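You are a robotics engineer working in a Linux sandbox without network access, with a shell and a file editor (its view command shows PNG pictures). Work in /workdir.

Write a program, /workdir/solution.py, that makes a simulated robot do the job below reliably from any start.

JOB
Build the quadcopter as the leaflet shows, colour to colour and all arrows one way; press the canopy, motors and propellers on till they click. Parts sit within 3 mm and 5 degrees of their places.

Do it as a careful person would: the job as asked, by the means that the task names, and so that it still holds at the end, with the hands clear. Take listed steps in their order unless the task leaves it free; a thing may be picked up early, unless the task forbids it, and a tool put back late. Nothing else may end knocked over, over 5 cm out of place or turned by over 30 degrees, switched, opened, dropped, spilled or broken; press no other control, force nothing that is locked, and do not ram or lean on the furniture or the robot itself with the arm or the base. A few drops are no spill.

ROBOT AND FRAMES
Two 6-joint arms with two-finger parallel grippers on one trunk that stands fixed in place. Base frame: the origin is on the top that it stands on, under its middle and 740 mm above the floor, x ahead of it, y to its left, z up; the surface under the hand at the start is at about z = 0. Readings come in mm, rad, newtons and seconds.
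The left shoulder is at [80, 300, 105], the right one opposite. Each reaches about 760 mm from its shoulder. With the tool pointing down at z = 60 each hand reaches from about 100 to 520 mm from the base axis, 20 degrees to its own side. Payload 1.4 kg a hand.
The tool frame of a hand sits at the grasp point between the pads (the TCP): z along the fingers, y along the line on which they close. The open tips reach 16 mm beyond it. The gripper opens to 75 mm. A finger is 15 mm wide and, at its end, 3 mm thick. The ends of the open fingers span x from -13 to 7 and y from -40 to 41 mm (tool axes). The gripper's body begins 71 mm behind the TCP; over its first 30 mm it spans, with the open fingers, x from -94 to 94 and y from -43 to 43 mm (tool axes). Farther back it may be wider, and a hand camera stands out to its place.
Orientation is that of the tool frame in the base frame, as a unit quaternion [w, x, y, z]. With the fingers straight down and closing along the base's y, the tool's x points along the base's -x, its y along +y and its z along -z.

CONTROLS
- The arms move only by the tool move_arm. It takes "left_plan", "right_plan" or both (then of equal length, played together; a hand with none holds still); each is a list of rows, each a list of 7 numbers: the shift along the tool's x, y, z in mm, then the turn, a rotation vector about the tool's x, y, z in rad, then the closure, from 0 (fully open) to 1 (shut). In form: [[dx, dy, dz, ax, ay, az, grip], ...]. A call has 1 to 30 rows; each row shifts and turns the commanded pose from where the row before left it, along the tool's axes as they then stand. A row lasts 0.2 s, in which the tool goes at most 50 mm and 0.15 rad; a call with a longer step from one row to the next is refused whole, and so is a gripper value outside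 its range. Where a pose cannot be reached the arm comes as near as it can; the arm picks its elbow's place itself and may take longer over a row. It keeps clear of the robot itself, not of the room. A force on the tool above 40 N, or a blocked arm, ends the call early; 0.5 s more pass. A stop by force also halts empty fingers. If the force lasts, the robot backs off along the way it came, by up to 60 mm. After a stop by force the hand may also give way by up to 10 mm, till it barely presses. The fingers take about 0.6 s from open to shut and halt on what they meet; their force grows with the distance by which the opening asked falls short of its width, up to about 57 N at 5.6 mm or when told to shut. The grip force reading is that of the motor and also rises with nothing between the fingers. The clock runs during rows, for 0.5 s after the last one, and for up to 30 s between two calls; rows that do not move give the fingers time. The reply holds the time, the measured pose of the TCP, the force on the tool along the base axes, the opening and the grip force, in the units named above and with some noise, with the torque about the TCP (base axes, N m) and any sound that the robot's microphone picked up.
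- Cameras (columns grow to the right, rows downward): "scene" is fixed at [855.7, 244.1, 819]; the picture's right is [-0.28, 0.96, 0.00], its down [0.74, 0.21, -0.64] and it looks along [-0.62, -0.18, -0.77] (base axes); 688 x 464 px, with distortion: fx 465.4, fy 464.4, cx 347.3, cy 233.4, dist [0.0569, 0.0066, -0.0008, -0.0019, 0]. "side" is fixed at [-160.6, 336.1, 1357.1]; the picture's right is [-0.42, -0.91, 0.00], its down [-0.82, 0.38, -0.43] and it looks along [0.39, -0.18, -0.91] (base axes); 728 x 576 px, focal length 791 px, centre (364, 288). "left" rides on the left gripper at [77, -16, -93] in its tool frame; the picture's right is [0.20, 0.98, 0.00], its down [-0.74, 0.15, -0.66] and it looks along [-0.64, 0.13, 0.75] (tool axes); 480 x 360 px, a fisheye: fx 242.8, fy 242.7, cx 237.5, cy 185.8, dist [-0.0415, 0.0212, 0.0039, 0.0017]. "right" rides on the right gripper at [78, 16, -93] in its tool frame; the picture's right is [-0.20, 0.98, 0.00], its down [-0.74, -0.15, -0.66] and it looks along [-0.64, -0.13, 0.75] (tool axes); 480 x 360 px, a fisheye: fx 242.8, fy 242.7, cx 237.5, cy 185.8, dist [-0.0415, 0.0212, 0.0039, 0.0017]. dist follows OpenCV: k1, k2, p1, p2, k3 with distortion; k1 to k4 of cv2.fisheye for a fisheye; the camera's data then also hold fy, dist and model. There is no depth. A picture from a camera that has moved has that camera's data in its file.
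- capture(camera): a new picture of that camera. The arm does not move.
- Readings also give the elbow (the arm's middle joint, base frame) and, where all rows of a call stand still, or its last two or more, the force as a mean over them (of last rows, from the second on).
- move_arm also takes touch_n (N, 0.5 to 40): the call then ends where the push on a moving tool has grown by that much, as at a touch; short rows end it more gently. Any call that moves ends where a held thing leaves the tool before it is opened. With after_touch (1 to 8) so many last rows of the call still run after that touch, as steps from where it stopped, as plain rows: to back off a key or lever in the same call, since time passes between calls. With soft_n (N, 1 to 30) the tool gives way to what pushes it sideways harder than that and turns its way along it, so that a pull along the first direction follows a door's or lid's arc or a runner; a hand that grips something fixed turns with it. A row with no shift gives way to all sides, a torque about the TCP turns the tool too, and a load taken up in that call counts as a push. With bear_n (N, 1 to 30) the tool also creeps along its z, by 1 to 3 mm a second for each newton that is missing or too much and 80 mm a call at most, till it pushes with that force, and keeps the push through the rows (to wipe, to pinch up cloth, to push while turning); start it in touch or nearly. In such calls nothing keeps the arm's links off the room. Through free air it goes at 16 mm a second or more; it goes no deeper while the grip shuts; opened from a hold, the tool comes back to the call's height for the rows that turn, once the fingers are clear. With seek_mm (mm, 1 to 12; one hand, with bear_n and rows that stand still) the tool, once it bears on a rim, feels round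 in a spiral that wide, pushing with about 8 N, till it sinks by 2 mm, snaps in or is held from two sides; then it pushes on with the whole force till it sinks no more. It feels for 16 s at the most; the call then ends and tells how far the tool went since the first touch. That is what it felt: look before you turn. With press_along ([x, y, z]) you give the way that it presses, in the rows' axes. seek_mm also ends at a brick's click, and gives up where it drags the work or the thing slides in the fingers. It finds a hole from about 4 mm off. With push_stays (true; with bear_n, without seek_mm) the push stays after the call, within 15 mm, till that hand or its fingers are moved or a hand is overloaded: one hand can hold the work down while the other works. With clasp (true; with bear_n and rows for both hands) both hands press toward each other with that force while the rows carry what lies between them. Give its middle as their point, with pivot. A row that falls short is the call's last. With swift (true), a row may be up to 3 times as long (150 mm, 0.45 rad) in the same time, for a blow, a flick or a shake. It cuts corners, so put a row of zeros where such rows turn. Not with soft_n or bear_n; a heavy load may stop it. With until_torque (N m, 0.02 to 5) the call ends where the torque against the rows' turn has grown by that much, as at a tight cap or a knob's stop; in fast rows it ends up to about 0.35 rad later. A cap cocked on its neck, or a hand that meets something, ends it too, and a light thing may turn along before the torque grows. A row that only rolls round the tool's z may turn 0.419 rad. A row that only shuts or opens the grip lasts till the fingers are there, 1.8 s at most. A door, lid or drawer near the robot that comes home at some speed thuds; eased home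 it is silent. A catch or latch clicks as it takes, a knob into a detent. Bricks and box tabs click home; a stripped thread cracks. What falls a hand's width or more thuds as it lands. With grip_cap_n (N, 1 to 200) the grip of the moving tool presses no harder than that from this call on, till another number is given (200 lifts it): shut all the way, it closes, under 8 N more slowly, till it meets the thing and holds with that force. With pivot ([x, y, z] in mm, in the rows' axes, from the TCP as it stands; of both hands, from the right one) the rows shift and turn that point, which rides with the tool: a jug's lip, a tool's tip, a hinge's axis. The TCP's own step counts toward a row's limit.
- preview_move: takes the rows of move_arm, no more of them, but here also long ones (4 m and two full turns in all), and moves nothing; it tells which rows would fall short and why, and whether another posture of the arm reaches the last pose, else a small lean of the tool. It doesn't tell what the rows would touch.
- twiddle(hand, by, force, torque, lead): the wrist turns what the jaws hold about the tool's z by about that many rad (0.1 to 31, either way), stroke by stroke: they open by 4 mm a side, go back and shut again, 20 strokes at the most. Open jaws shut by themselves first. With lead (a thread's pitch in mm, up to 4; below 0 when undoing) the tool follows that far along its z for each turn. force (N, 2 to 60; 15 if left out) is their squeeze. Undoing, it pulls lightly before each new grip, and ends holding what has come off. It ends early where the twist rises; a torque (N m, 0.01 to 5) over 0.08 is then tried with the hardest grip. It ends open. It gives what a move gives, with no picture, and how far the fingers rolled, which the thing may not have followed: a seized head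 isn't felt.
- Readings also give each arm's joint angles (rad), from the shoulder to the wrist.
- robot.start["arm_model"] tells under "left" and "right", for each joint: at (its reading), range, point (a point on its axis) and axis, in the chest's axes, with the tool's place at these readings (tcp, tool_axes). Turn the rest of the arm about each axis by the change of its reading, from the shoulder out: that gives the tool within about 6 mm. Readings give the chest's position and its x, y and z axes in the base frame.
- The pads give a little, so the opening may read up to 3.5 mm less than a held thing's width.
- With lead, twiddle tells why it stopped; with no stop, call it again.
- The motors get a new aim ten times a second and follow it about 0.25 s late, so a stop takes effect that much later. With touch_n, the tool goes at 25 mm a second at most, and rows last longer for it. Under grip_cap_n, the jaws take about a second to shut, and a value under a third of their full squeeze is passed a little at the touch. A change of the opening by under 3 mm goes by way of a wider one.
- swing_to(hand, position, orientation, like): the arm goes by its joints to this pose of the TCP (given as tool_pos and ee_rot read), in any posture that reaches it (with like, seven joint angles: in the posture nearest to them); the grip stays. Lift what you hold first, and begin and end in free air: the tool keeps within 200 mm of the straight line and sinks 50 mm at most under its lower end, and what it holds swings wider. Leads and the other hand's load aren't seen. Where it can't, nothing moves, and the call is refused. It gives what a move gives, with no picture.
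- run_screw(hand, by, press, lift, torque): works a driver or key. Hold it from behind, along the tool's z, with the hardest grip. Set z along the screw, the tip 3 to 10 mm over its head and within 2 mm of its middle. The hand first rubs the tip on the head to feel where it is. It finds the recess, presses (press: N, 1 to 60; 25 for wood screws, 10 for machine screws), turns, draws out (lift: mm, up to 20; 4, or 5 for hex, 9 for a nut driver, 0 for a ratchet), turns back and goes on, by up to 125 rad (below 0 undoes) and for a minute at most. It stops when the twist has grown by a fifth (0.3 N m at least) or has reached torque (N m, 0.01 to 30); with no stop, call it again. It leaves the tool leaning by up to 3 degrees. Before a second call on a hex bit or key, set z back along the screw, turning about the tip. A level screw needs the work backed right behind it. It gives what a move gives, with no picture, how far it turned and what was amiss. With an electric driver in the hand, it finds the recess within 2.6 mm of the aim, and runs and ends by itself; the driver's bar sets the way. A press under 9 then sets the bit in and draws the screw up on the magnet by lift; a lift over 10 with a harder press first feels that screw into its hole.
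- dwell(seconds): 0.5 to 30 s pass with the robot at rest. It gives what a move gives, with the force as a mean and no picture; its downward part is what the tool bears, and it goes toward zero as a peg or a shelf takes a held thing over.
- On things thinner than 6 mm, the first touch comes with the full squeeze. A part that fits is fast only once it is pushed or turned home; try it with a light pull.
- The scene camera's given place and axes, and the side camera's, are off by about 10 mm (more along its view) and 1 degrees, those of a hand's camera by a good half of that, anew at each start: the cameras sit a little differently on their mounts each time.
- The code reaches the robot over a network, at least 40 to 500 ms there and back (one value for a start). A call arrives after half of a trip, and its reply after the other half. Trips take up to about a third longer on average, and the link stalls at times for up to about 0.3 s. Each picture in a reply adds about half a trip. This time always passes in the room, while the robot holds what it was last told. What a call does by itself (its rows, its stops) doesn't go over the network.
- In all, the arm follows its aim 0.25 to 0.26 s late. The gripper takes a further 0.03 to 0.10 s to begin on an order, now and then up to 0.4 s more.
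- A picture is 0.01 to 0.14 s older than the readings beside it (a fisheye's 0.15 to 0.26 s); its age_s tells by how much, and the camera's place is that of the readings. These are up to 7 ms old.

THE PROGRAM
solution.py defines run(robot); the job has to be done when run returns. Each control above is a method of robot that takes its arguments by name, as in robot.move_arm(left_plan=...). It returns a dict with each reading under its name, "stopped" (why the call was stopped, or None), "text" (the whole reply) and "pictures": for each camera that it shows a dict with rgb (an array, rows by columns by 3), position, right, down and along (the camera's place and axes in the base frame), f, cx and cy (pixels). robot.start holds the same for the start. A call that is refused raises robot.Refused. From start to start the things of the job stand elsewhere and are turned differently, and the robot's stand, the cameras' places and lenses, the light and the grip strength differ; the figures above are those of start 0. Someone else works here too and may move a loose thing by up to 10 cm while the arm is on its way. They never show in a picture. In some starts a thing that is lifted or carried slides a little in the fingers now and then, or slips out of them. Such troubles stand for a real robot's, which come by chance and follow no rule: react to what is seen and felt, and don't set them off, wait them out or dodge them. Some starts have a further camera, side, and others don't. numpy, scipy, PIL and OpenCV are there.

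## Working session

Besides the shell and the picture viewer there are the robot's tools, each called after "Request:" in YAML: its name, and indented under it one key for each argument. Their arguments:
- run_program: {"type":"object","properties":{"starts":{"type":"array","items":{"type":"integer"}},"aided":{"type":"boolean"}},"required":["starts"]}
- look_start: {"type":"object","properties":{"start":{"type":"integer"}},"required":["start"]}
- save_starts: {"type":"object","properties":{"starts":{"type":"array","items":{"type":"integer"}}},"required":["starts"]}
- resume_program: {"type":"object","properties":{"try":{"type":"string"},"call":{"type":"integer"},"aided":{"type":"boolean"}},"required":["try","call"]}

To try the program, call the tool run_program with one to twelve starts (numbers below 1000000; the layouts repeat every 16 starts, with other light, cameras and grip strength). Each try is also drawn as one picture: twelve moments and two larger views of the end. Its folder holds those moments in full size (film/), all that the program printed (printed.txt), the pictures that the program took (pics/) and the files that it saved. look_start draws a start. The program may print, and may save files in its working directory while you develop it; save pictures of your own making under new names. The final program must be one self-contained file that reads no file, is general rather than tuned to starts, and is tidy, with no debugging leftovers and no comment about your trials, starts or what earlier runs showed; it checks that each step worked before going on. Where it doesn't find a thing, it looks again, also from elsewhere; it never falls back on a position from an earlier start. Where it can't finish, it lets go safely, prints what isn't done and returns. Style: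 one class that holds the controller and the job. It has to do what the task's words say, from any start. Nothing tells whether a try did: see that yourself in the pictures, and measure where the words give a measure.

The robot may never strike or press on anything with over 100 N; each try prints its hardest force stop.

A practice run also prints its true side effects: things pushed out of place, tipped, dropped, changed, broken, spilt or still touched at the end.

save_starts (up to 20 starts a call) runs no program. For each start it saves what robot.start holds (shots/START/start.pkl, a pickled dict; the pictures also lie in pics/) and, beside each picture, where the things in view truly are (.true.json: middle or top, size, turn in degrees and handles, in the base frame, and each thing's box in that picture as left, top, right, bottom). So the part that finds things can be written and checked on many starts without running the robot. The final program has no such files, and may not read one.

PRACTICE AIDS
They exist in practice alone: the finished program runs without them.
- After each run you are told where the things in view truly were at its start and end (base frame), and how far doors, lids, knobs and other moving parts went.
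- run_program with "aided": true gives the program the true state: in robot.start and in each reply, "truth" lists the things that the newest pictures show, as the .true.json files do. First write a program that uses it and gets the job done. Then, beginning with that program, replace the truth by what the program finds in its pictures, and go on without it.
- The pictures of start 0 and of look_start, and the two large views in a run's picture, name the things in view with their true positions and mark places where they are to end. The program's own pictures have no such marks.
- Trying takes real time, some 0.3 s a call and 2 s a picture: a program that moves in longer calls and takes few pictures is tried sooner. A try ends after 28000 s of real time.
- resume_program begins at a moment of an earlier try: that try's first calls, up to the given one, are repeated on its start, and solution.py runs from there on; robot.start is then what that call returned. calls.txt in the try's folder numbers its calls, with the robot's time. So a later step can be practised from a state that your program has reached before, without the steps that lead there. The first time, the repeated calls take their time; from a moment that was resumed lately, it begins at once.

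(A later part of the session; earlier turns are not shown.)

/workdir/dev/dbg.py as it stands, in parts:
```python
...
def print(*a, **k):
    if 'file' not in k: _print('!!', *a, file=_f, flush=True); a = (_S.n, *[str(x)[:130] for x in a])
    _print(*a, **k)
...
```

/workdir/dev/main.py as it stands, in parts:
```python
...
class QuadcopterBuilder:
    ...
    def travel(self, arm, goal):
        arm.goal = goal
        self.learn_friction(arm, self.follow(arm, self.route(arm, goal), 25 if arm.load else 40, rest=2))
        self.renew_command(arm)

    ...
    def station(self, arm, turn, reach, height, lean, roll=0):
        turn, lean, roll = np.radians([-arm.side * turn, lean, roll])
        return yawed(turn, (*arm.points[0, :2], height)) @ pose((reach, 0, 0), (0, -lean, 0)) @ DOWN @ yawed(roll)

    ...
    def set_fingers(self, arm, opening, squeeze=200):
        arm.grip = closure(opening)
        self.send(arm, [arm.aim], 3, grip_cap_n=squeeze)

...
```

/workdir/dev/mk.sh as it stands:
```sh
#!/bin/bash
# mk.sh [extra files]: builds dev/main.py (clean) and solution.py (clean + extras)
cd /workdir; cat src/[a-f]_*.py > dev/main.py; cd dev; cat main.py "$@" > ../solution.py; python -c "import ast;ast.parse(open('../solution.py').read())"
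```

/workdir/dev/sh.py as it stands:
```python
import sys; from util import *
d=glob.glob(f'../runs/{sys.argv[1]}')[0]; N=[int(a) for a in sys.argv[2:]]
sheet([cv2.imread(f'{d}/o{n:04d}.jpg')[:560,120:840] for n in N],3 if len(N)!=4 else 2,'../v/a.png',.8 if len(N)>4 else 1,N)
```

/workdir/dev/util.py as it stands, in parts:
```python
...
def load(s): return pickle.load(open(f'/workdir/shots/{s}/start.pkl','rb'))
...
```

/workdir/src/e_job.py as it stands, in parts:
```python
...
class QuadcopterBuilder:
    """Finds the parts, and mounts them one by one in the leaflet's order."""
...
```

View /workdir/v/a.png

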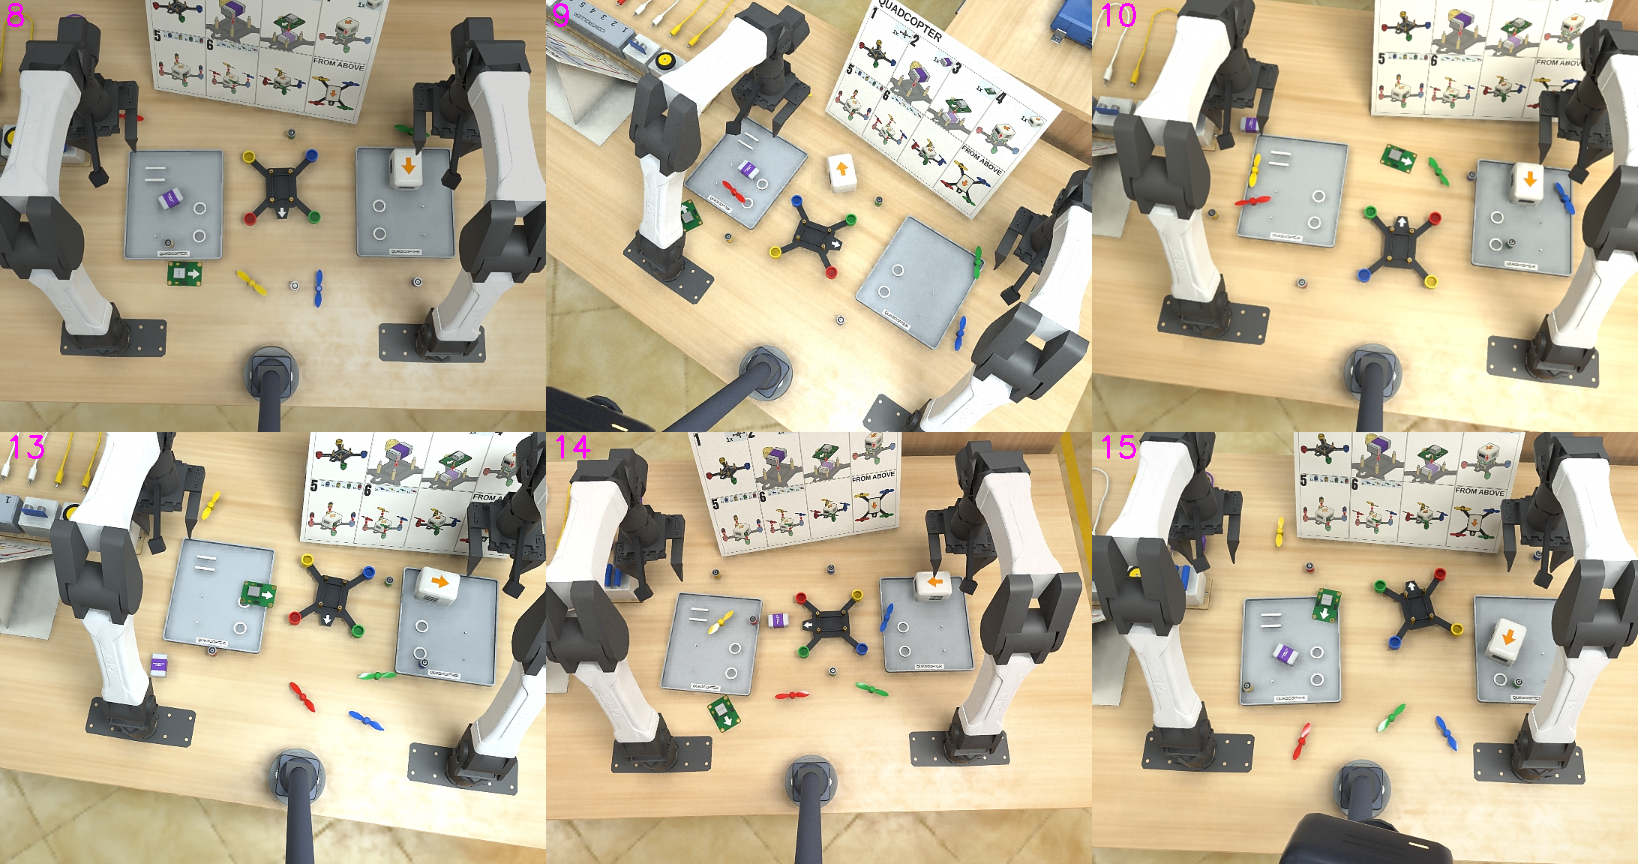

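View /workdir/runs/024_start47/film.png

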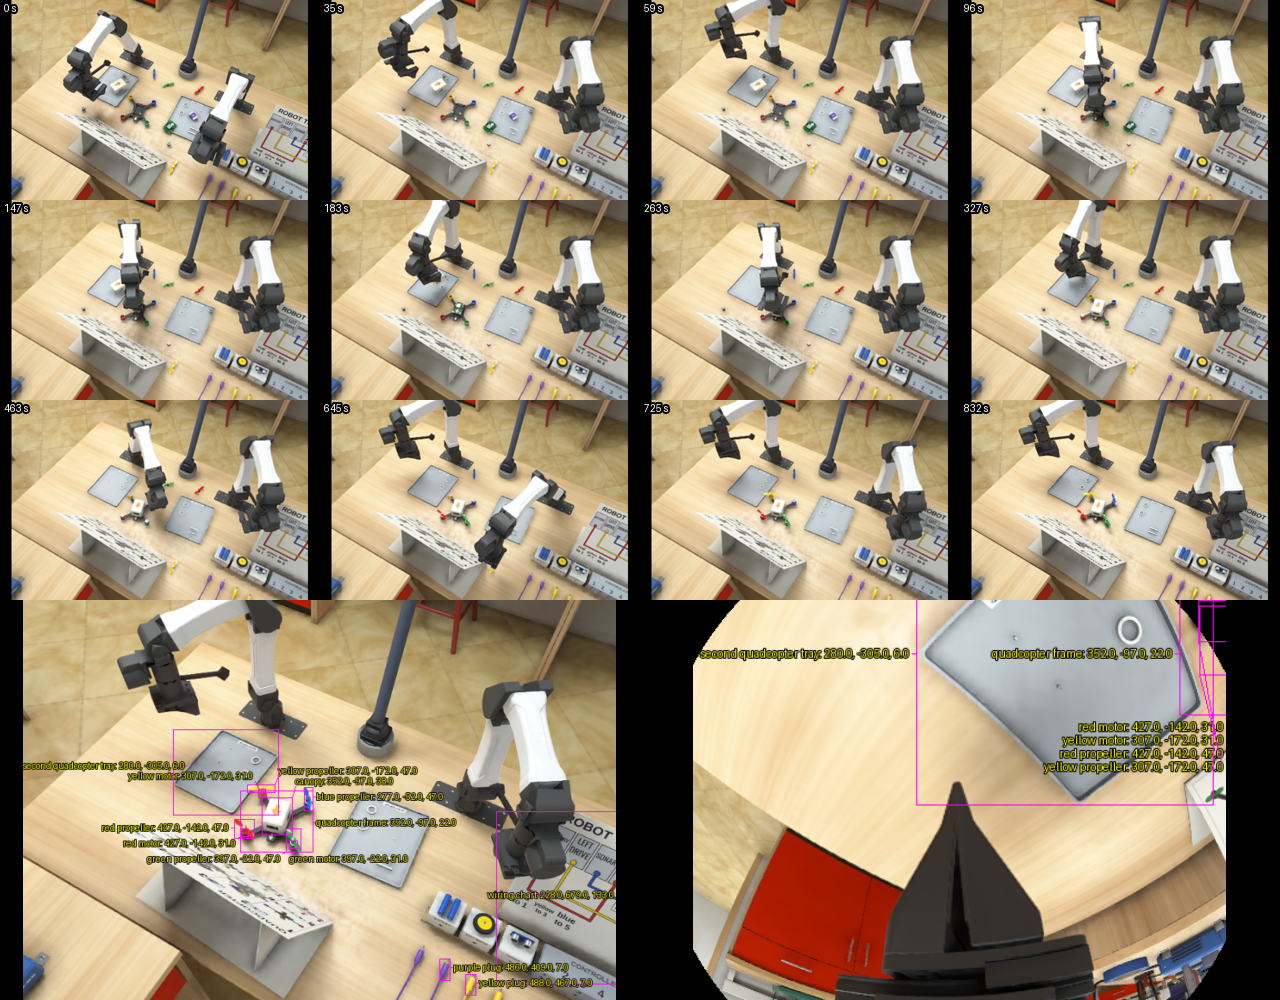

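```bash
cd /workdir/dev; ./lg 024_start38 344 377 200; echo; ./lg 024_start23 380 404 200
```

```text
344 l secure>press_home>draw_off [332.3 192.7 96.7] w 0.0 F [0 1 -3] 
345 l secure>press_home>draw_off>rise [332.8 193.3 96.7] w 0.0 F [-1 1 -2] 
== SITS green propeller True [1.6 -0.5 3.5] tilt 1.4 yaw -14.3
346 l pick>plan>choose>set_fingers [332.8 193.1 96.7] w 26.1 F [-1 0 0] 
347 preview left hand would fall short: row 20, 21 (row 20: the arm would meet the robot's body; short by 7.0 mm and 0.0 rad; no clear posture reaches the last pose from here; it does with the tool tu
348 preview left hand would fall short: row 19, 20, 21 (row 19: the arm would meet the robot's body; short by 22.0 mm and 0.0 rad; no clear posture reaches the last pose from here)
== PICK yellow propeller left [81.5 425.4 0.6] tilt 0.5 lean 20 20 q [-1.7 0. 2.4 1.1 1.5 0.4]
350 l pick>travel [79.6 430. 94.4] w 26.1 F [0 3 1] 
352 l pick>confirm LOOK ypr92
353 l pick>settle [78.8 429.4 76.5] w 26.1 F [1 0 2] left hand out of reach, approached as far as the arm can: row 5 (row 5: the arm would meet the robot's body; short by 5.0 mm and 0.0 rad)
!! yellow propeller: the left arm fell short
354 l recover>rise [79.7 428.5 93.1] w 26.1 F [0 -1 -2] 
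356 l recover LOOK ypr96
357 l pick>plan>choose>set_fingers [78.8 430.1 96.6] w 21.8 F [1 1 -2] 
358 preview left hand would fall short: row 7, 8 (row 7: the arm would meet the robot's body; short by 21.0 mm and 0.0 rad; no clear posture reaches the last pose from here)
359 preview left hand would fall short: row 19, 20 (row 19: the arm would meet the robot's body; short by 24.0 mm and 0.0 rad; no clear posture reaches the last pose from here)
360 preview left hand would fall short: row 8 (row 8: the arm would meet the robot's body; short by 6.0 mm and 0.0 rad; no clear posture reaches the last pose from here; it does with the tool turned b
== PICK yellow propeller left [81.4 425.5 0.6] tilt 0.6 lean 20 20 q [-1.7 0. 2.4 1.1 1.5 0.4]
362 l pick>travel [79. 430.2 95.5] w 21.8 F [1 0 1] 
364 l pick>confirm LOOK ypr86
365 l pick>settle [79. 429.7 74.6] w 21.8 F [-1 0 2] left hand out of reach, approached as far as the arm can: row 6 (row 6: the arm would meet the robot's body; short by 6.0 mm and 0.0 rad)
!! yellow propeller: the left arm fell short
366 l recover>rise [78.2 430.7 92.1] w 21.8 F [0 1 -2] 
368 l recover LOOK ypr88
369 preview left hand would fall short: row 7, 8 (row 7: the arm would meet the robot's body; short by 21.0 mm and 0.0 rad; no clear posture reaches the last pose from here; it does with the tool turn
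370 preview left hand would fall short: row 19, 20 (row 19: the arm would meet the robot's body; short by 24.0 mm and 0.0 rad; no clear posture reaches the last pose from here)
371 preview left hand would fall short: row 8 (row 8: the arm would meet the robot's body; short by 6.0 mm and 0.0 rad; no clear posture reaches the last pose from here; it does with the tool turned b
== PICK yellow propeller left [81.5 425.5 0.7] tilt 0.7 lean 20 20 q [-1.7 -0. 2.4 1.1 1.5 0.4]
373 l pick>travel [77.9 430.1 95.7] w 21.8 F [0 2 -1] 
375 l pick>confirm LOOK ypr91
376 l pick>settle [78. 430.3 74.5] w 21.8 F [1 0 3] left hand out of reach, approached as far as the arm can: row 5 (row 5: the arm would meet the robot's body; short by 4.0 mm and 0.0 rad)
!! yellow propeller: the left arm fell short
377 l recover>rise [78.7 429.1 94. ] w 21.8 F [0 0 -2] 

380 preview left hand would fall short: row 16 (row 16: the arm would meet the robot's body; short by 5.0 mm and 0.0 rad; another posture of the arm reaches the last pose)
381 preview left hand would fall short: row 15, 16, 17 (row 15: the arm would meet the robot's body; short by 6.0 mm and 0.0 rad; no clear posture reaches the last pose from here; it does with the too
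382 preview left hand would fall short: row 15, 16, 17 (row 15: the arm would meet the robot's body; short by 21.0 mm and 0.0 rad; no clear posture reaches the last pose from here; it does with the to
383 preview left hand would fall short: row 16 (row 16: the arm would meet the robot's body; short by 8.0 mm and 0.0 rad; another posture of the arm reaches the last pose)
384 preview left hand would fall short: row 15, 16, 17 (row 15: the arm would meet the robot's body; short by 5.0 mm and 0.0 rad; no clear posture reaches the last pose from here; it does with the too
385 preview right hand would fall short: row 16, 17 (row 16: the arm would meet the robot's body; short by 8.0 mm and 0.0 rad; no clear posture reaches the last pose from here; it does with the tool t
== PICK yellow propeller left [132.1 215. 0.4] tilt 0.9 lean 0 12 q [1. -0.3 2.5 1.1 1.4 -1.1]
387 l pick>travel [136.7 214.2 104.1] w 26.0 F [3 -1 2] 
389 l pick>confirm LOOK fr65 ypr96
390 l pick>settle [135. 214. 42.4] w 26.0 F [1 1 3] 
391 l pick>confirm LOOK fr51 ypr94
392 l pick>close_on>settle [135. 213.9 24.3] w 26.0 F [0 0 2] 
393 l pick>close_on>set_fingers [134.4 214. 23.8] w 12.5 F [1 0 5] 
394 l pick>rise [135.9 213.5 103.3] w 0.0 F [0 0 -3] 
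395 l pick LOOK fr65 ypr?0
 local [-0.4 0. 23.3] [0. -0.6 0. ]
397 l travel [135.7 213.3 103.5] w 0.0 F [0 -1 1] stopped in row 1 (left hand): the held thing left the tool; the commanded pose is now the measured one
!! yellow propeller: stopped in row 1 (left hand): the held thing left the tool; the commanded pose is now the measured one
398 l recover>set_fingers [135.8 213.3 103.5] w 12.0 F [1 0 0] 
399 l recover>rise [135.8 213.3 103.4] w 12.0 F [0 0 0] 
401 l recover LOOK fr62 ypr?20L
402 l find>look_from>choose>set_fingers [135.9 213.2 103.5] w 75.0 F [-1 0 -1] 
404 l find>look_from>travel [170.9 185.4 141.2] w 75.0 F [1 -2 1] 
```

```bash
cd /workdir/dev; ./lg 024_start43 300 356 130; python sh.py 024_start43 317 327 344
```

```text
300 l enter>lower [162.3 160.2 46.6] w 15.3 F [0 1 3] rel [0.1 0.9 -0.1] tilt 2.2 yaw -30.2
301 l fasten>press [162.3 159.8 45.5] w 15.3 F [-1 2 4] rel [-0.3 0.9 -1.2] tilt 2.3 yaw -30.3 heard: snap
302 l fasten>press [162.2 160. 45.6] w 15.3 F [-2 2 -1] rel [-0. 1.1 -1. ] tilt 2.4 yaw -30.4
303 l let_go>set_fingers [162.1 159.7 45.7] w 27.5 F [-1 2 -1] 
304 l let_go>draw_off [164.2 159. 70.9] w 27.5 F [0 0 -2] 
305 l let_go>draw_off>rise [164.4 159.1 95. ] w 27.5 F [-1 0 -3] 
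306 l LOOK fr73 bmo91 rpr?29 ypr98
 TRUE [-0.1 -0.8] [16.0, 46.0] tilt 0 yaw -258.0
== SITS blue motor True [0.9 0.9 -1.3] tilt 2.5 yaw -30.3
307 l pick>plan>choose>set_fingers [164.8 158.4 95.5] w 16.3 F [-1 0 -2] 
== PICK red propeller left [148.1 377.9 7.3] tilt 91.2 lean 108 108 q [-0.9 -0.1 2.4 1.1 1.8 0.9]
309 l pick>travel [139.8 396.3 105.4] w 16.3 F [1 3 0] 
311 l pick>confirm LOOK rpr67
312 l pick>settle [138.6 395.3 39.4] w 16.3 F [0 0 1] 
313 l pick>confirm LOOK rpr68
314 l pick>close_on>settle [138.2 395.6 20. ] w 16.3 F [1 2 4] 
315 l pick>close_on>set_fingers [138.1 395.5 20. ] w 0.3 F [1 2 2] 
316 l pick>rise [138.7 396. 105.7] w 0.3 F [0 0 -2] 
317 l pick LOOK rpr76
 local [17.9 -10.4 10.4] [-0.5 -0.1 -1.6]
!! put down red propeller
320 l put_down>travel [368.6 -14.2 107.5] w 0.3 F [-5 7 -4] 
322 l put_down>settle [368.1 -12.7 28.1] w 0.3 F [-2 2 -1] 
323 l put_down>lower [368. -12.9 20.3] w 0.3 F [0 0 2] 
324 l put_down>press [368.4 -13.1 20.4] w 0.3 F [-2 3 -1] 
325 l put_down>let_go>set_fingers [368.2 -13.4 20.5] w 12.2 F [0 1 0] 
326 l put_down>let_go>draw_off [362.6 -16.2 40.8] w 12.2 F [0 0 -3] 
327 l put_down>let_go>draw_off>rise [363.1 -15.6 107.3] w 12.2 F [-4 6 -3] 
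328 l put_down LOOK rpr72 bpr79
329 l find>look_from>choose>take_turn>park>travel [223.8 416.3 130.3] w 12.2 F [4 0 2] 
331 r find>look_from>choose>set_fingers [220. -414.3 129. ] w 75.1 F [2 -1 2] 
333 r find>look_from>travel [305.5 -95.2 170. ] w 75.1 F [0 -2 -3] 
335 r find>look_from LOOK fr73 rpr96 bpr91
336 r pick>plan>choose>take_turn>park>travel [224.3 -413.3 127.2] w 75.1 F [0 1 2] 
338 l pick>plan>choose>set_fingers [223.1 415.1 129.9] w 16.3 F [2 1 0] 
== PICK red propeller left [352.7 -1.5 6.7] tilt 88.5 lean 72 72 q [0.7 0.8 1.1 1.3 1.3 -0.3]
340 l pick>travel [357.2 23.4 105.6] w 16.3 F [-6 6 -3] 
342 l pick>confirm LOOK fr73 rpr67 gpr82 bpr77
343 l pick>settle [356.7 23.1 41.4] w 16.3 F [0 0 2] 
344 l pick>confirm LOOK fr57 rpr?48L gpr65
!! red propeller: the red propeller is not where it was last seen
345 l recover>rise [356.6 22.1 103.8] w 16.3 F [0 0 -2] 
347 l recover LOOK fr74 rpr72 gpr80 bpr90
348 l pick>plan>choose>set_fingers [357.4 22.8 105.3] w 11.2 F [4 -3 1] 
== PICK red propeller left [352.7 -1.3 6.6] tilt 89.1 lean 73 73 q [0.6 0.5 1.6 0.8 1.1 -0.3]
350 l pick>travel [355.4 26.6 105. ] w 11.2 F [5 -3 2] 
352 l pick>confirm LOOK fr65 rpr62 gpr60 bpr90
353 l pick>settle [353.8 27.8 37.5] w 11.2 F [0 -1 2] 
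354 l pick>confirm LOOK fr56 rpr?44L gpr56 bpr96
!! red propeller: the red propeller is not where it was last seen
355 l recover>rise [354.1 27.3 106. ] w 11.2 F [0 0 -3] [ WARN:0@0.016] global loadsave.cpp:275 findDecoder imread_('../runs/024_start43/o0327.jpg'): can't open/read file: check file path/integrity
Traceback (most recent call last):
  File "/workdir/dev/sh.py", line 3, in <module>
    sheet([cv2.imread(f'{d}/o{n:04d}.jpg')[:560,120:840] for n in N],3 if len(N)!=4 else 2,'../v/a.png',.8 if len(N)>4 else 1,N)
           ~~~~~~~~~~~~~~~~~~~~~~~~~~~~~~~^^^^^^^^^^^^^^
TypeError: 'NoneType' object is not subscriptable
```

```bash
cd /workdir/dev; cat > q1.py <<'E'
import pickle,sys,numpy as np
np.set_printoptions(precision=3,suppress=True,linewidth=200)
st,log=pickle.load(open(f'/workdir/runs/{sys.argv[1]}/log.pkl','rb'))
for n in map(int,sys.argv[3:]):
    k,kw,r=log[n-1]; print('-----',n,k,{a:(len(b) if a.endswith('plan') else b) for a,b in kw.items() if a not in('pull','cam')})
    print([l for l in r['text'].split('\n') if not l.startswith(('chest','right' if sys.argv[2]=='l' else 'left')) and 'elbow' not in l and 'joint' not in l and 'torque' not in l])
    if k=='capture': print([(t['name'],t['centre'],t.get('tilt'),t.get('yaw')) for t in r.get('truth') or [] if 'propeller' in t['name']])
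E
python q1.py 024_start23 l 393 394 395 401; python q1.py 024_start38 l 351; python q1.py 024_start43 l 313 317 328;  python sh.py 024_start43 317 328 344
```

```text
----- 393 move_arm {'left_plan': 4, 'grip_cap_n': 200}
['time_s: 694.3', 'left_tool_pos: [135.3, 208.0, 23.1]', 'left_ee_rot: [-0.086, 0.862, 0.496, -0.06]', 'left_force: [1.2, 0.2, 5.0]', 'left_mean force: [1.78, -0.21, 4.62]', 'left_gripper_width: 12.5', 'left_grip_force: 50.9']
----- 394 move_arm {'left_plan': 10}
['time_s: 697.0', 'left_tool_pos: [137.7, 208.5, 102.9]', 'left_ee_rot: [-0.082, 0.864, 0.493, -0.06]', 'left_force: [-0.1, -0.1, -2.6]', 'left_gripper_width: 0.0', 'left_grip_force: 39.6']
----- 395 capture {'camera': 'left'}
['taken']
[('red propeller', [280.0, 119.0, 47.0], 0, 148.0), ('green propeller', [277.0, -4.0, 47.0], 0, 44.0), ('yellow propeller', [49.0, 265.0, 10.0], 61, 67.0), ('blue propeller', [399.0, -156.0, 12.0], 0, -50.0)]
----- 401 capture {'camera': 'left'}
['taken']
[('red propeller', [280.0, 119.0, 47.0], 0, 148.0), ('green propeller', [277.0, -4.0, 47.0], 0, 44.0), ('yellow propeller', [48.0, 267.0, 7.0], 90, 66.0), ('blue propeller', [399.0, -156.0, 12.0], 0, -50.0)]
----- 351 swing_to {'hand': 'left', 'position': [73.8, 422.3, 95.5], 'orientation': [0.0876, 0.8547, -0.4939, 0.1341], 'like': [-1.7200116652069328, -0.13513615423523345, 0.0, 2.1729297929940268, 1.4103225085708155, 1.471618119417773, 0.3582915349066578]}
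['time_s: 576.3', 'left_tool_pos: [75.6, 425.8, 94.7]', 'left_ee_rot: [0.083, 0.855, -0.494, 0.135]', 'left_force: [1.3, 2.5, 0.4]', 'left_gripper_width: 26.1', 'left_grip_force: 0.0']
----- 313 capture {'camera': 'left'}
['taken']
[('red propeller', [141.0, 375.0, 7.0], 90, 97.0), ('green propeller', [185.0, -173.0, 12.0], 0, 172.0), ('yellow propeller', [372.0, 340.0, 12.0], 0, 20.0), ('blue propeller', [369.0, -141.0, 12.0], 0, 153.0)]
----- 317 capture {'camera': 'left'}
['taken']
[('red propeller', [141.0, 376.0, 92.0], 91, 96.0), ('green propeller', [185.0, -173.0, 12.0], 0, 172.0), ('yellow propeller', [372.0, 340.0, 12.0], 0, 20.0), ('blue propeller', [369.0, -141.0, 12.0], 0, 153.0)]
----- 328 capture {'camera': 'left'}
['taken']
[('red propeller', [359.0, -1.0, 7.0], 90, -62.0), ('green propeller', [185.0, -173.0, 12.0], 0, 172.0), ('yellow propeller', [372.0, 340.0, 12.0], 0, 20.0), ('blue propeller', [369.0, -141.0, 12.0], 0, 153.0)]
```

View /workdir/v/a.png

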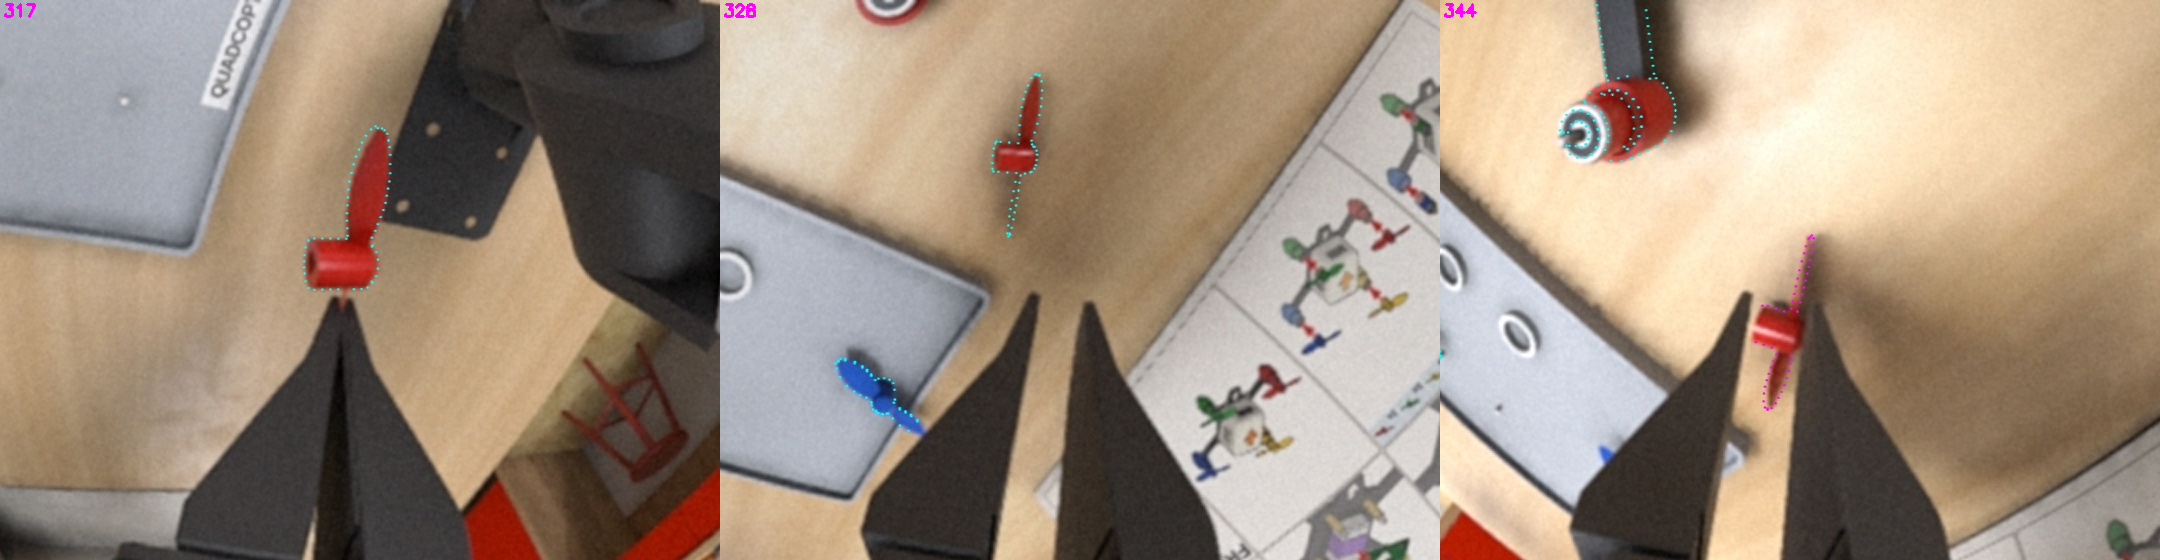

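```bash
cd /workdir/dev; cat > e9.py <<'E'

import pickle, re
def run(robot):
    B = QuadcopterBuilder(robot); arm = B.arms[0]; arm.errors[:] = 0
    B.set_fingers(arm, 26)
    B.travel(arm, B.station(arm, -80, 150, 130, 10))
    q = [0.0876, 0.8547, -0.4939, 0.1341]; R = Rotation.from_quat(np.roll(q, -1)).as_matrix()
    def go(x=75.6, y=425.8):
        r = robot.swing_to(hand='left', position=[x, y, 95.5], orientation=q, like=[-1.72, -0.135, 0.0, 2.173, 1.41, 1.47, 0.358]); print('at', r['left_tool_pos'])
    def rows(steps): return [[*(R.T @ [0, 0, -s]), 0, 0, 0, arm.grip] for s in steps]
    def pv(steps): return robot.preview_move(left_plan=rows(steps))['text'][:150].replace("the arm would meet the robot's", '').replace('left hand would fall short', '')
    def mv(steps):
        r = robot.move_arm(left_plan=rows(steps)); print('move', steps[:3], r['left_tool_pos'], r['left_force'], r['stopped'], [l for l in r['text'].split('\n') if 'short' in l])
    go()
    for s in (2.5, 5, 8, 12, 24, 36, 72): print(s, pv([s] * int(72 / s)))
    print([(d, 'reach' in pv([d])[:25]) for d in range(10, 76, 3)])
    mv([5.5] * 10); robot.capture(camera='left'); robot.capture(camera='side'); robot.capture(camera='scene')
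    go(); mv([3] * 18)
    for dy in (3, 6, 9, 12):
        go(y=425.8 + dy); print(pv([2.5] * 28))
E
./mk.sh e9.py
```

```text
(no output)
```

Request:
run_program:
  starts: [38]
  aided: true

```text
start 38: the program ran to its end; ended at 18 s after 47 calls; force stops 0; side effects: none; picture: runs/025_start38/film.png
truly, at the start (base frame, mm): quadcopter frame middle [398.0, 134.0, 22.0], turned 177.0 degrees; flight battery middle [362.0, 260.0, 9.0], turned 158.0 degrees; flight board middle [368.0, 484.0, 17.0], turned 117.0 degrees; canopy middle [390.0, -55.0, 26.0], turned -90.0 degrees; red motor middle [271.0, 109.0, 15.0], turned 138.0 degrees; green motor middle [375.0, 20.0, 19.0], turned 35.0 degrees; yellow motor middle [207.0, 382.0, 15.0], turned -167.0 degrees; blue motor middle [197.0, 126.0, 15.0], turned 128.0 degrees; red propeller middle [471.0, 444.0, 8.0], turned -40.0 degrees; green propeller middle [137.0, -101.0, 8.0], turned 157.0 degrees; yellow propeller middle [84.0, 428.0, 8.0], turned 123.0 degrees; blue propeller middle [452.0, 10.0, 9.0], turned 8.0 degrees; first quadcopter tray middle [330.0, 395.0, 6.0], turned -90.0 degrees; quadcopter leaflet middle [636.0, 235.0, 133.0], turned -85.0 degrees; second quadcopter tray middle [330.0, -55.0, 6.0], turned -90.0 degrees; purple plug middle [536.0, 601.0, 7.0], turned 90.0 degrees
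truly, at the end (base frame, mm): quadcopter frame middle [398.0, 134.0, 22.0], turned 177.0 degrees; flight battery middle [362.0, 260.0, 9.0], turned 158.0 degrees; flight board middle [368.0, 484.0, 17.0], turned 117.0 degrees; canopy middle [390.0, -55.0, 26.0], turned -90.0 degrees; red motor middle [271.0, 109.0, 15.0], turned 138.0 degrees; green motor middle [375.0, 20.0, 19.0], turned 35.0 degrees; yellow motor middle [207.0, 382.0, 15.0], turned -167.0 degrees; blue motor middle [197.0, 126.0, 15.0], turned 128.0 degrees; red propeller middle [471.0, 444.0, 8.0], turned -40.0 degrees; green propeller middle [137.0, -101.0, 8.0], turned 157.0 degrees; yellow propeller middle [84.0, 428.0, 8.0], turned 123.0 degrees; blue propeller middle [452.0, 10.0, 9.0], turned 8.0 degrees; first quadcopter tray middle [330.0, 395.0, 6.0], turned -90.0 degrees; second quadcopter tray middle [330.0, -55.0, 6.0], turned -90.0 degrees
at [73.6, 430.1, 96.2]
2.5 every row is in reach
5 : row 6, 7, 8, 9, 10, 11, 12, 13, 14 (row 6:  body; short by 5.0 mm and 0.0 rad; another postu
8 : row 4, 5, 6, 7, 8, 9 (row 4:  body; short by 8.0 mm and 0.0 rad; another posture of the arm 
12 : row 3, 4, 5, 6 (row 3:  body; short by 12.0 mm and 0.0 rad; another posture of the arm reach
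24 : row 2, 3 (row 2:  body; short by 24.0 mm and 0.0 rad; another posture of the arm reaches the
36 : row 1, 2 (row 1:  body; short by 13.0 mm and 0.0 rad; another posture of the arm reaches the
72 : row 1 (row 1:  body; short by 49.0 mm and 0.0 rad; another posture of the arm reaches the la
[(10, True), (13, True), (16, True), (19, True), (22, True), (25, True), (28, False), (31, False), (34, False), (37, False), (40, False), (43, False), (46, False), (49, False), (52, False), (55, False), (58, False), (61, False), (64, False), (67, False), (70, False), (73, False)]
move [5.5, 5.5, 5.5] [74.1, 425.4, 74.4] [0.4, 0.6, 2.3] None ["left hand out of reach, approached as far as the arm can: row 5 (row 5: the arm would meet the robot's body; short by 3.0 mm and 0.0 rad)"]
at [74.4, 424.8, 91.3]
move [3, 3, 3] [74.4, 425.8, 74.4] [-0.2, -1.1, 1.7] None ["left hand out of reach, approached as far as the arm can: row 10 (row 10: the arm would meet the robot's body; short by 3.0 mm and 0.0 rad)"]
at [74.2, 427.6, 91.8]
every row is in reach
at [74.0, 430.2, 92.7]
every row is in reach
at [74.1, 433.0, 93.9]
every row is in reach
at [74.3, 435.9, 94.0]
every row is in reach
```

```bash
cd /workdir/dev; ./lg 024_start21 200 243 140 | grep -v line_up; echo; ./lg 024_start30 216 244 140 | grep -v line_up;  python sh.py 024_start21 212 221 229
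```

```text
200 r pick>close_on>set_fingers [159.2 -28.5 29.6] w 15.4 F [0 2 4] 
201 r pick>rise [159.3 -29.9 107.6] w 15.4 F [1 0 -3] 
202 r pick LOOK fr85 gmo52 bpr93
 local [0.3 -0. 30. ] [-0.3 0.1 -0.2]
204 r travel [388. -65.6 108.2] w 15.4 F [-6 -4 -3] rel [-2.6 -0.2 62.2] tilt 0.1 yaw -165.1
206 r confirm LOOK fr88 gmo53 ymo77 bmo?37 bpr96
 local [0.4 0. 29.9] [-0.3 0.1 -0.5]
 TRUE [-1.7 1. ] [80.0, 110.0] tilt 1 yaw 42.0
207 r enter>settle [389.4 -64.3 56.6] w 15.4 F [-4 -2 0] rel [-1.5 1.3 10.7] tilt 0.0 yaw -164.9
208 r enter>settle [391.9 -65.2 60.6] w 15.4 F [-4 -2 -2] rel [1.1 1.2 14.7] tilt 0.3 yaw -165.2
209 r enter>confirm LOOK fr84 gmo53 ymo74 rpr50 bpr90
 local [0.4 0. 29.9] [-0.3 0.1 -0.2]
 TRUE [0.2 1.4] [32.0, 62.0] tilt 1 yaw 42.0
217 r enter [390.6 -66.5 51.9] w 15.4 F [-4 -3 -1] rel [-0.5 -1.2 6. ] tilt 1.6 yaw -164.9
218 r enter>lower [391.4 -66.3 49.8] w 15.4 F [1 0 0] rel [0.2 -0.7 3.9] tilt 1.4 yaw -165.0
219 r move [391.5 -66.4 58.5] w 15.4 F [-3 -3 -2] rel [0.4 -0.9 12.7] tilt 1.6 yaw -164.9
!! attempt 1 green motor
220 r enter>settle [390.9 -66.6 56.1] w 15.4 F [6 5 0] rel [0.2 -0.8 10.3] tilt 0.6 yaw -165.1
221 r enter>settle [391.2 -68.2 56.9] w 15.4 F [4 4 1] rel [1. -2. 11.] tilt 0.2 yaw -165.4
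222 r enter>confirm LOOK fr84 gmo58 ymo78 bpr89
 local [0.5 0. 29.8] [-0.3 0.2 -0.6]
 TRUE [-0.3 -0.7] [28.0, 58.0] tilt 0 yaw 41.0
225 r enter [391.4 -67.6 52.3] w 15.4 F [-2 -1 1] rel [0.7 -0.7 6.5] tilt 0.2 yaw -164.8
226 r enter>lower [390.7 -67.7 49.2] w 15.4 F [2 2 3] rel [-0. -0.9 3.4] tilt 0.1 yaw -164.7
227 r move [390.8 -67.7 56.7] w 15.4 F [1 0 -2] rel [0.1 -1. 10.9] tilt 0.1 yaw -164.8
!! attempt 2 green motor
228 r enter>settle [390. -68.1 58.5] w 15.4 F [-5 -3 -2] rel [-0.7 -1.7 12.7] tilt 0.3 yaw -165.0
229 r enter>confirm LOOK fr84 gmo58 ymo77 bpr91
 local [0.5 0.1 29.7] [-0.2 0. -0.8]
 TRUE [-0.3 -0.7] [30.0, 60.0] tilt 0 yaw 41.0
232 r enter [390.6 -68.6 52.4] w 15.4 F [-4 -3 0] rel [0. -1.9 6.7] tilt 0.7 yaw -165.0
233 r enter>lower [390.7 -67.9 50.9] w 15.4 F [4 3 3] rel [0.1 -1.1 5.2] tilt 0.4 yaw -164.9
234 r move [390.8 -68.9 58.3] w 15.4 F [0 0 -3] rel [0.4 -2.1 12.6] tilt 0.6 yaw -164.8
!! attempt 3 green motor
235 r enter>settle [391.2 -66.3 57.9] w 15.4 F [4 3 1] rel [0.3 0.8 12.2] tilt 0.1 yaw -164.9
236 r enter>confirm LOOK fr86 gmo58 ymo71 rpr?45 bpr89
 local [0.6 0.1 29.7] [-0.2 -0. -0.6]
 TRUE [1.5 1.6] [29.0, 59.0] tilt 0 yaw 41.0
240 r enter [390.2 -64.9 54.1] w 15.4 F [2 2 2] rel [-0.8 2. 8.4] tilt 0.6 yaw -164.8
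241 r enter>lower [390.1 -64.9 53.6] w 15.4 F [6 5 9] rel [-0.9 2. 8. ] tilt 0.6 yaw -164.8
242 r move [389.3 -65.4 54.8] w 15.4 F [-1 0 -2] rel [-1.6 1.3 9.1] tilt 0.7 yaw -164.8
!! attempt 4 green motor
243 r enter>settle [390. -67. 57.2] w 15.4 F [1 0 -2] rel [-0.3 -0.2 11.6] tilt 0.2 yaw -165.3

217 l confirm LOOK fr83 gmo53 ymo75 bmo?0 rpr96 gpr92 ypr92 bpr91
 local [1.1 -0. 31.1] [-0. 0.4 -1. ]
 TRUE [-0.1 0.8] [77.0, 107.0] tilt 0 yaw 110.0
218 l enter>settle [258.8 11.5 58.8] w 15.3 F [-1 1 2] rel [1. -1.4 11.5] tilt 0.1 yaw 0.3
219 l enter>confirm LOOK fr75 gmo62 rpr88 gpr93 ypr89
 local [1.1 -0. 31. ] [-0. 0.4 -1.3]
 TRUE [0.9 -0.2] [29.0, 59.0] tilt 0 yaw 110.0
224 l enter [259.8 10.9 53.1] w 15.3 F [-3 3 1] rel [0.1 -1.1 5.9] tilt 0.8 yaw 0.3
225 l enter>lower [260.2 10.8 50.8] w 15.3 F [1 -1 3] rel [-0.4 -0.9 3.7] tilt 0.7 yaw 0.4
226 l move [260.4 11.3 56.6] w 15.3 F [0 0 -2] rel [-0.6 -1.5 9.5] tilt 0.9 yaw 0.5
!! attempt 1 green motor
227 l enter>settle [260.2 11.1 58.4] w 15.3 F [3 -4 0] rel [-0.3 -0.9 11.2] tilt 0.2 yaw 0.3
228 l enter>confirm LOOK fr77 gmo57 rpr89 gpr97 ypr91
 local [1.1 -0.1 30.9] [-0. 0.3 -1.3]
 TRUE [-0.1 0.8] [29.0, 59.0] tilt 0 yaw 110.0
233 l enter [260.3 11.1 53. ] w 15.3 F [-2 3 0] rel [0.1 -0.3 6. ] tilt 1.0 yaw 0.5
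234 l enter>lower [260.5 11.2 52.2] w 15.3 F [0 -1 4] rel [-0.1 -0.3 5.2] tilt 1.0 yaw 0.5
235 l move [261.5 10.6 58.4] w 15.3 F [0 -1 -2] rel [-1. 0.4 11.4] tilt 0.9 yaw 0.6
!! attempt 2 green motor
236 l enter>settle [259.3 11.1 59.1] w 15.3 F [4 -5 0] rel [1.2 0.1 12.1] tilt 0.5 yaw 0.2
237 l enter>confirm LOOK fr76 gmo58 rpr88 gpr91 ypr89
 local [1.1 -0.1 30.9] [-0.1 0.2 -1.6]
 TRUE [-0.1 -0.2] [29.0, 60.0] tilt 0 yaw 110.0
239 l enter [260.2 10.2 52.6] w 15.3 F [-2 4 1] rel [0.6 0.7 5.6] tilt 1.0 yaw 0.7
240 l enter>lower [259.5 10.8 48. ] w 15.3 F [0 0 2] rel [1.2 -0. 1. ] tilt 1.0 yaw 0.8
241 l fasten>press [259.7 10.8 46.6] w 15.3 F [0 1 3] rel [1. -0. -0.4] tilt 1.0 yaw 0.8
242 l fasten>press [260.1 10.2 45.1] w 15.3 F [-1 2 4] rel [0.6 0.6 -1.8] tilt 1.1 yaw 0.7 heard: snap
243 l fasten>press [260.1 10.5 45.9] w 15.3 F [-2 2 -2] rel [0.6 0.3 -1.1] tilt 1.0 yaw 0.8
244 l let_go>set_fingers [259.8 10.2 45.9] w 27.3 F [-1 2 0] [ WARN:0@0.007] global loadsave.cpp:275 findDecoder imread_('../runs/024_start21/o0212.jpg'): can't open/read file: check file path/integrity
Traceback (most recent call last):
  File "/workdir/dev/sh.py", line 3, in <module>
    sheet([cv2.imread(f'{d}/o{n:04d}.jpg')[:560,120:840] for n in N],3 if len(N)!=4 else 2,'../v/a.png',.8 if len(N)>4 else 1,N)
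           ~~~~~~~~~~~~~~~~~~~~~~~~~~~~~~~^^^^^^^^^^^^^^
TypeError: 'NoneType' object is not subscriptable
```

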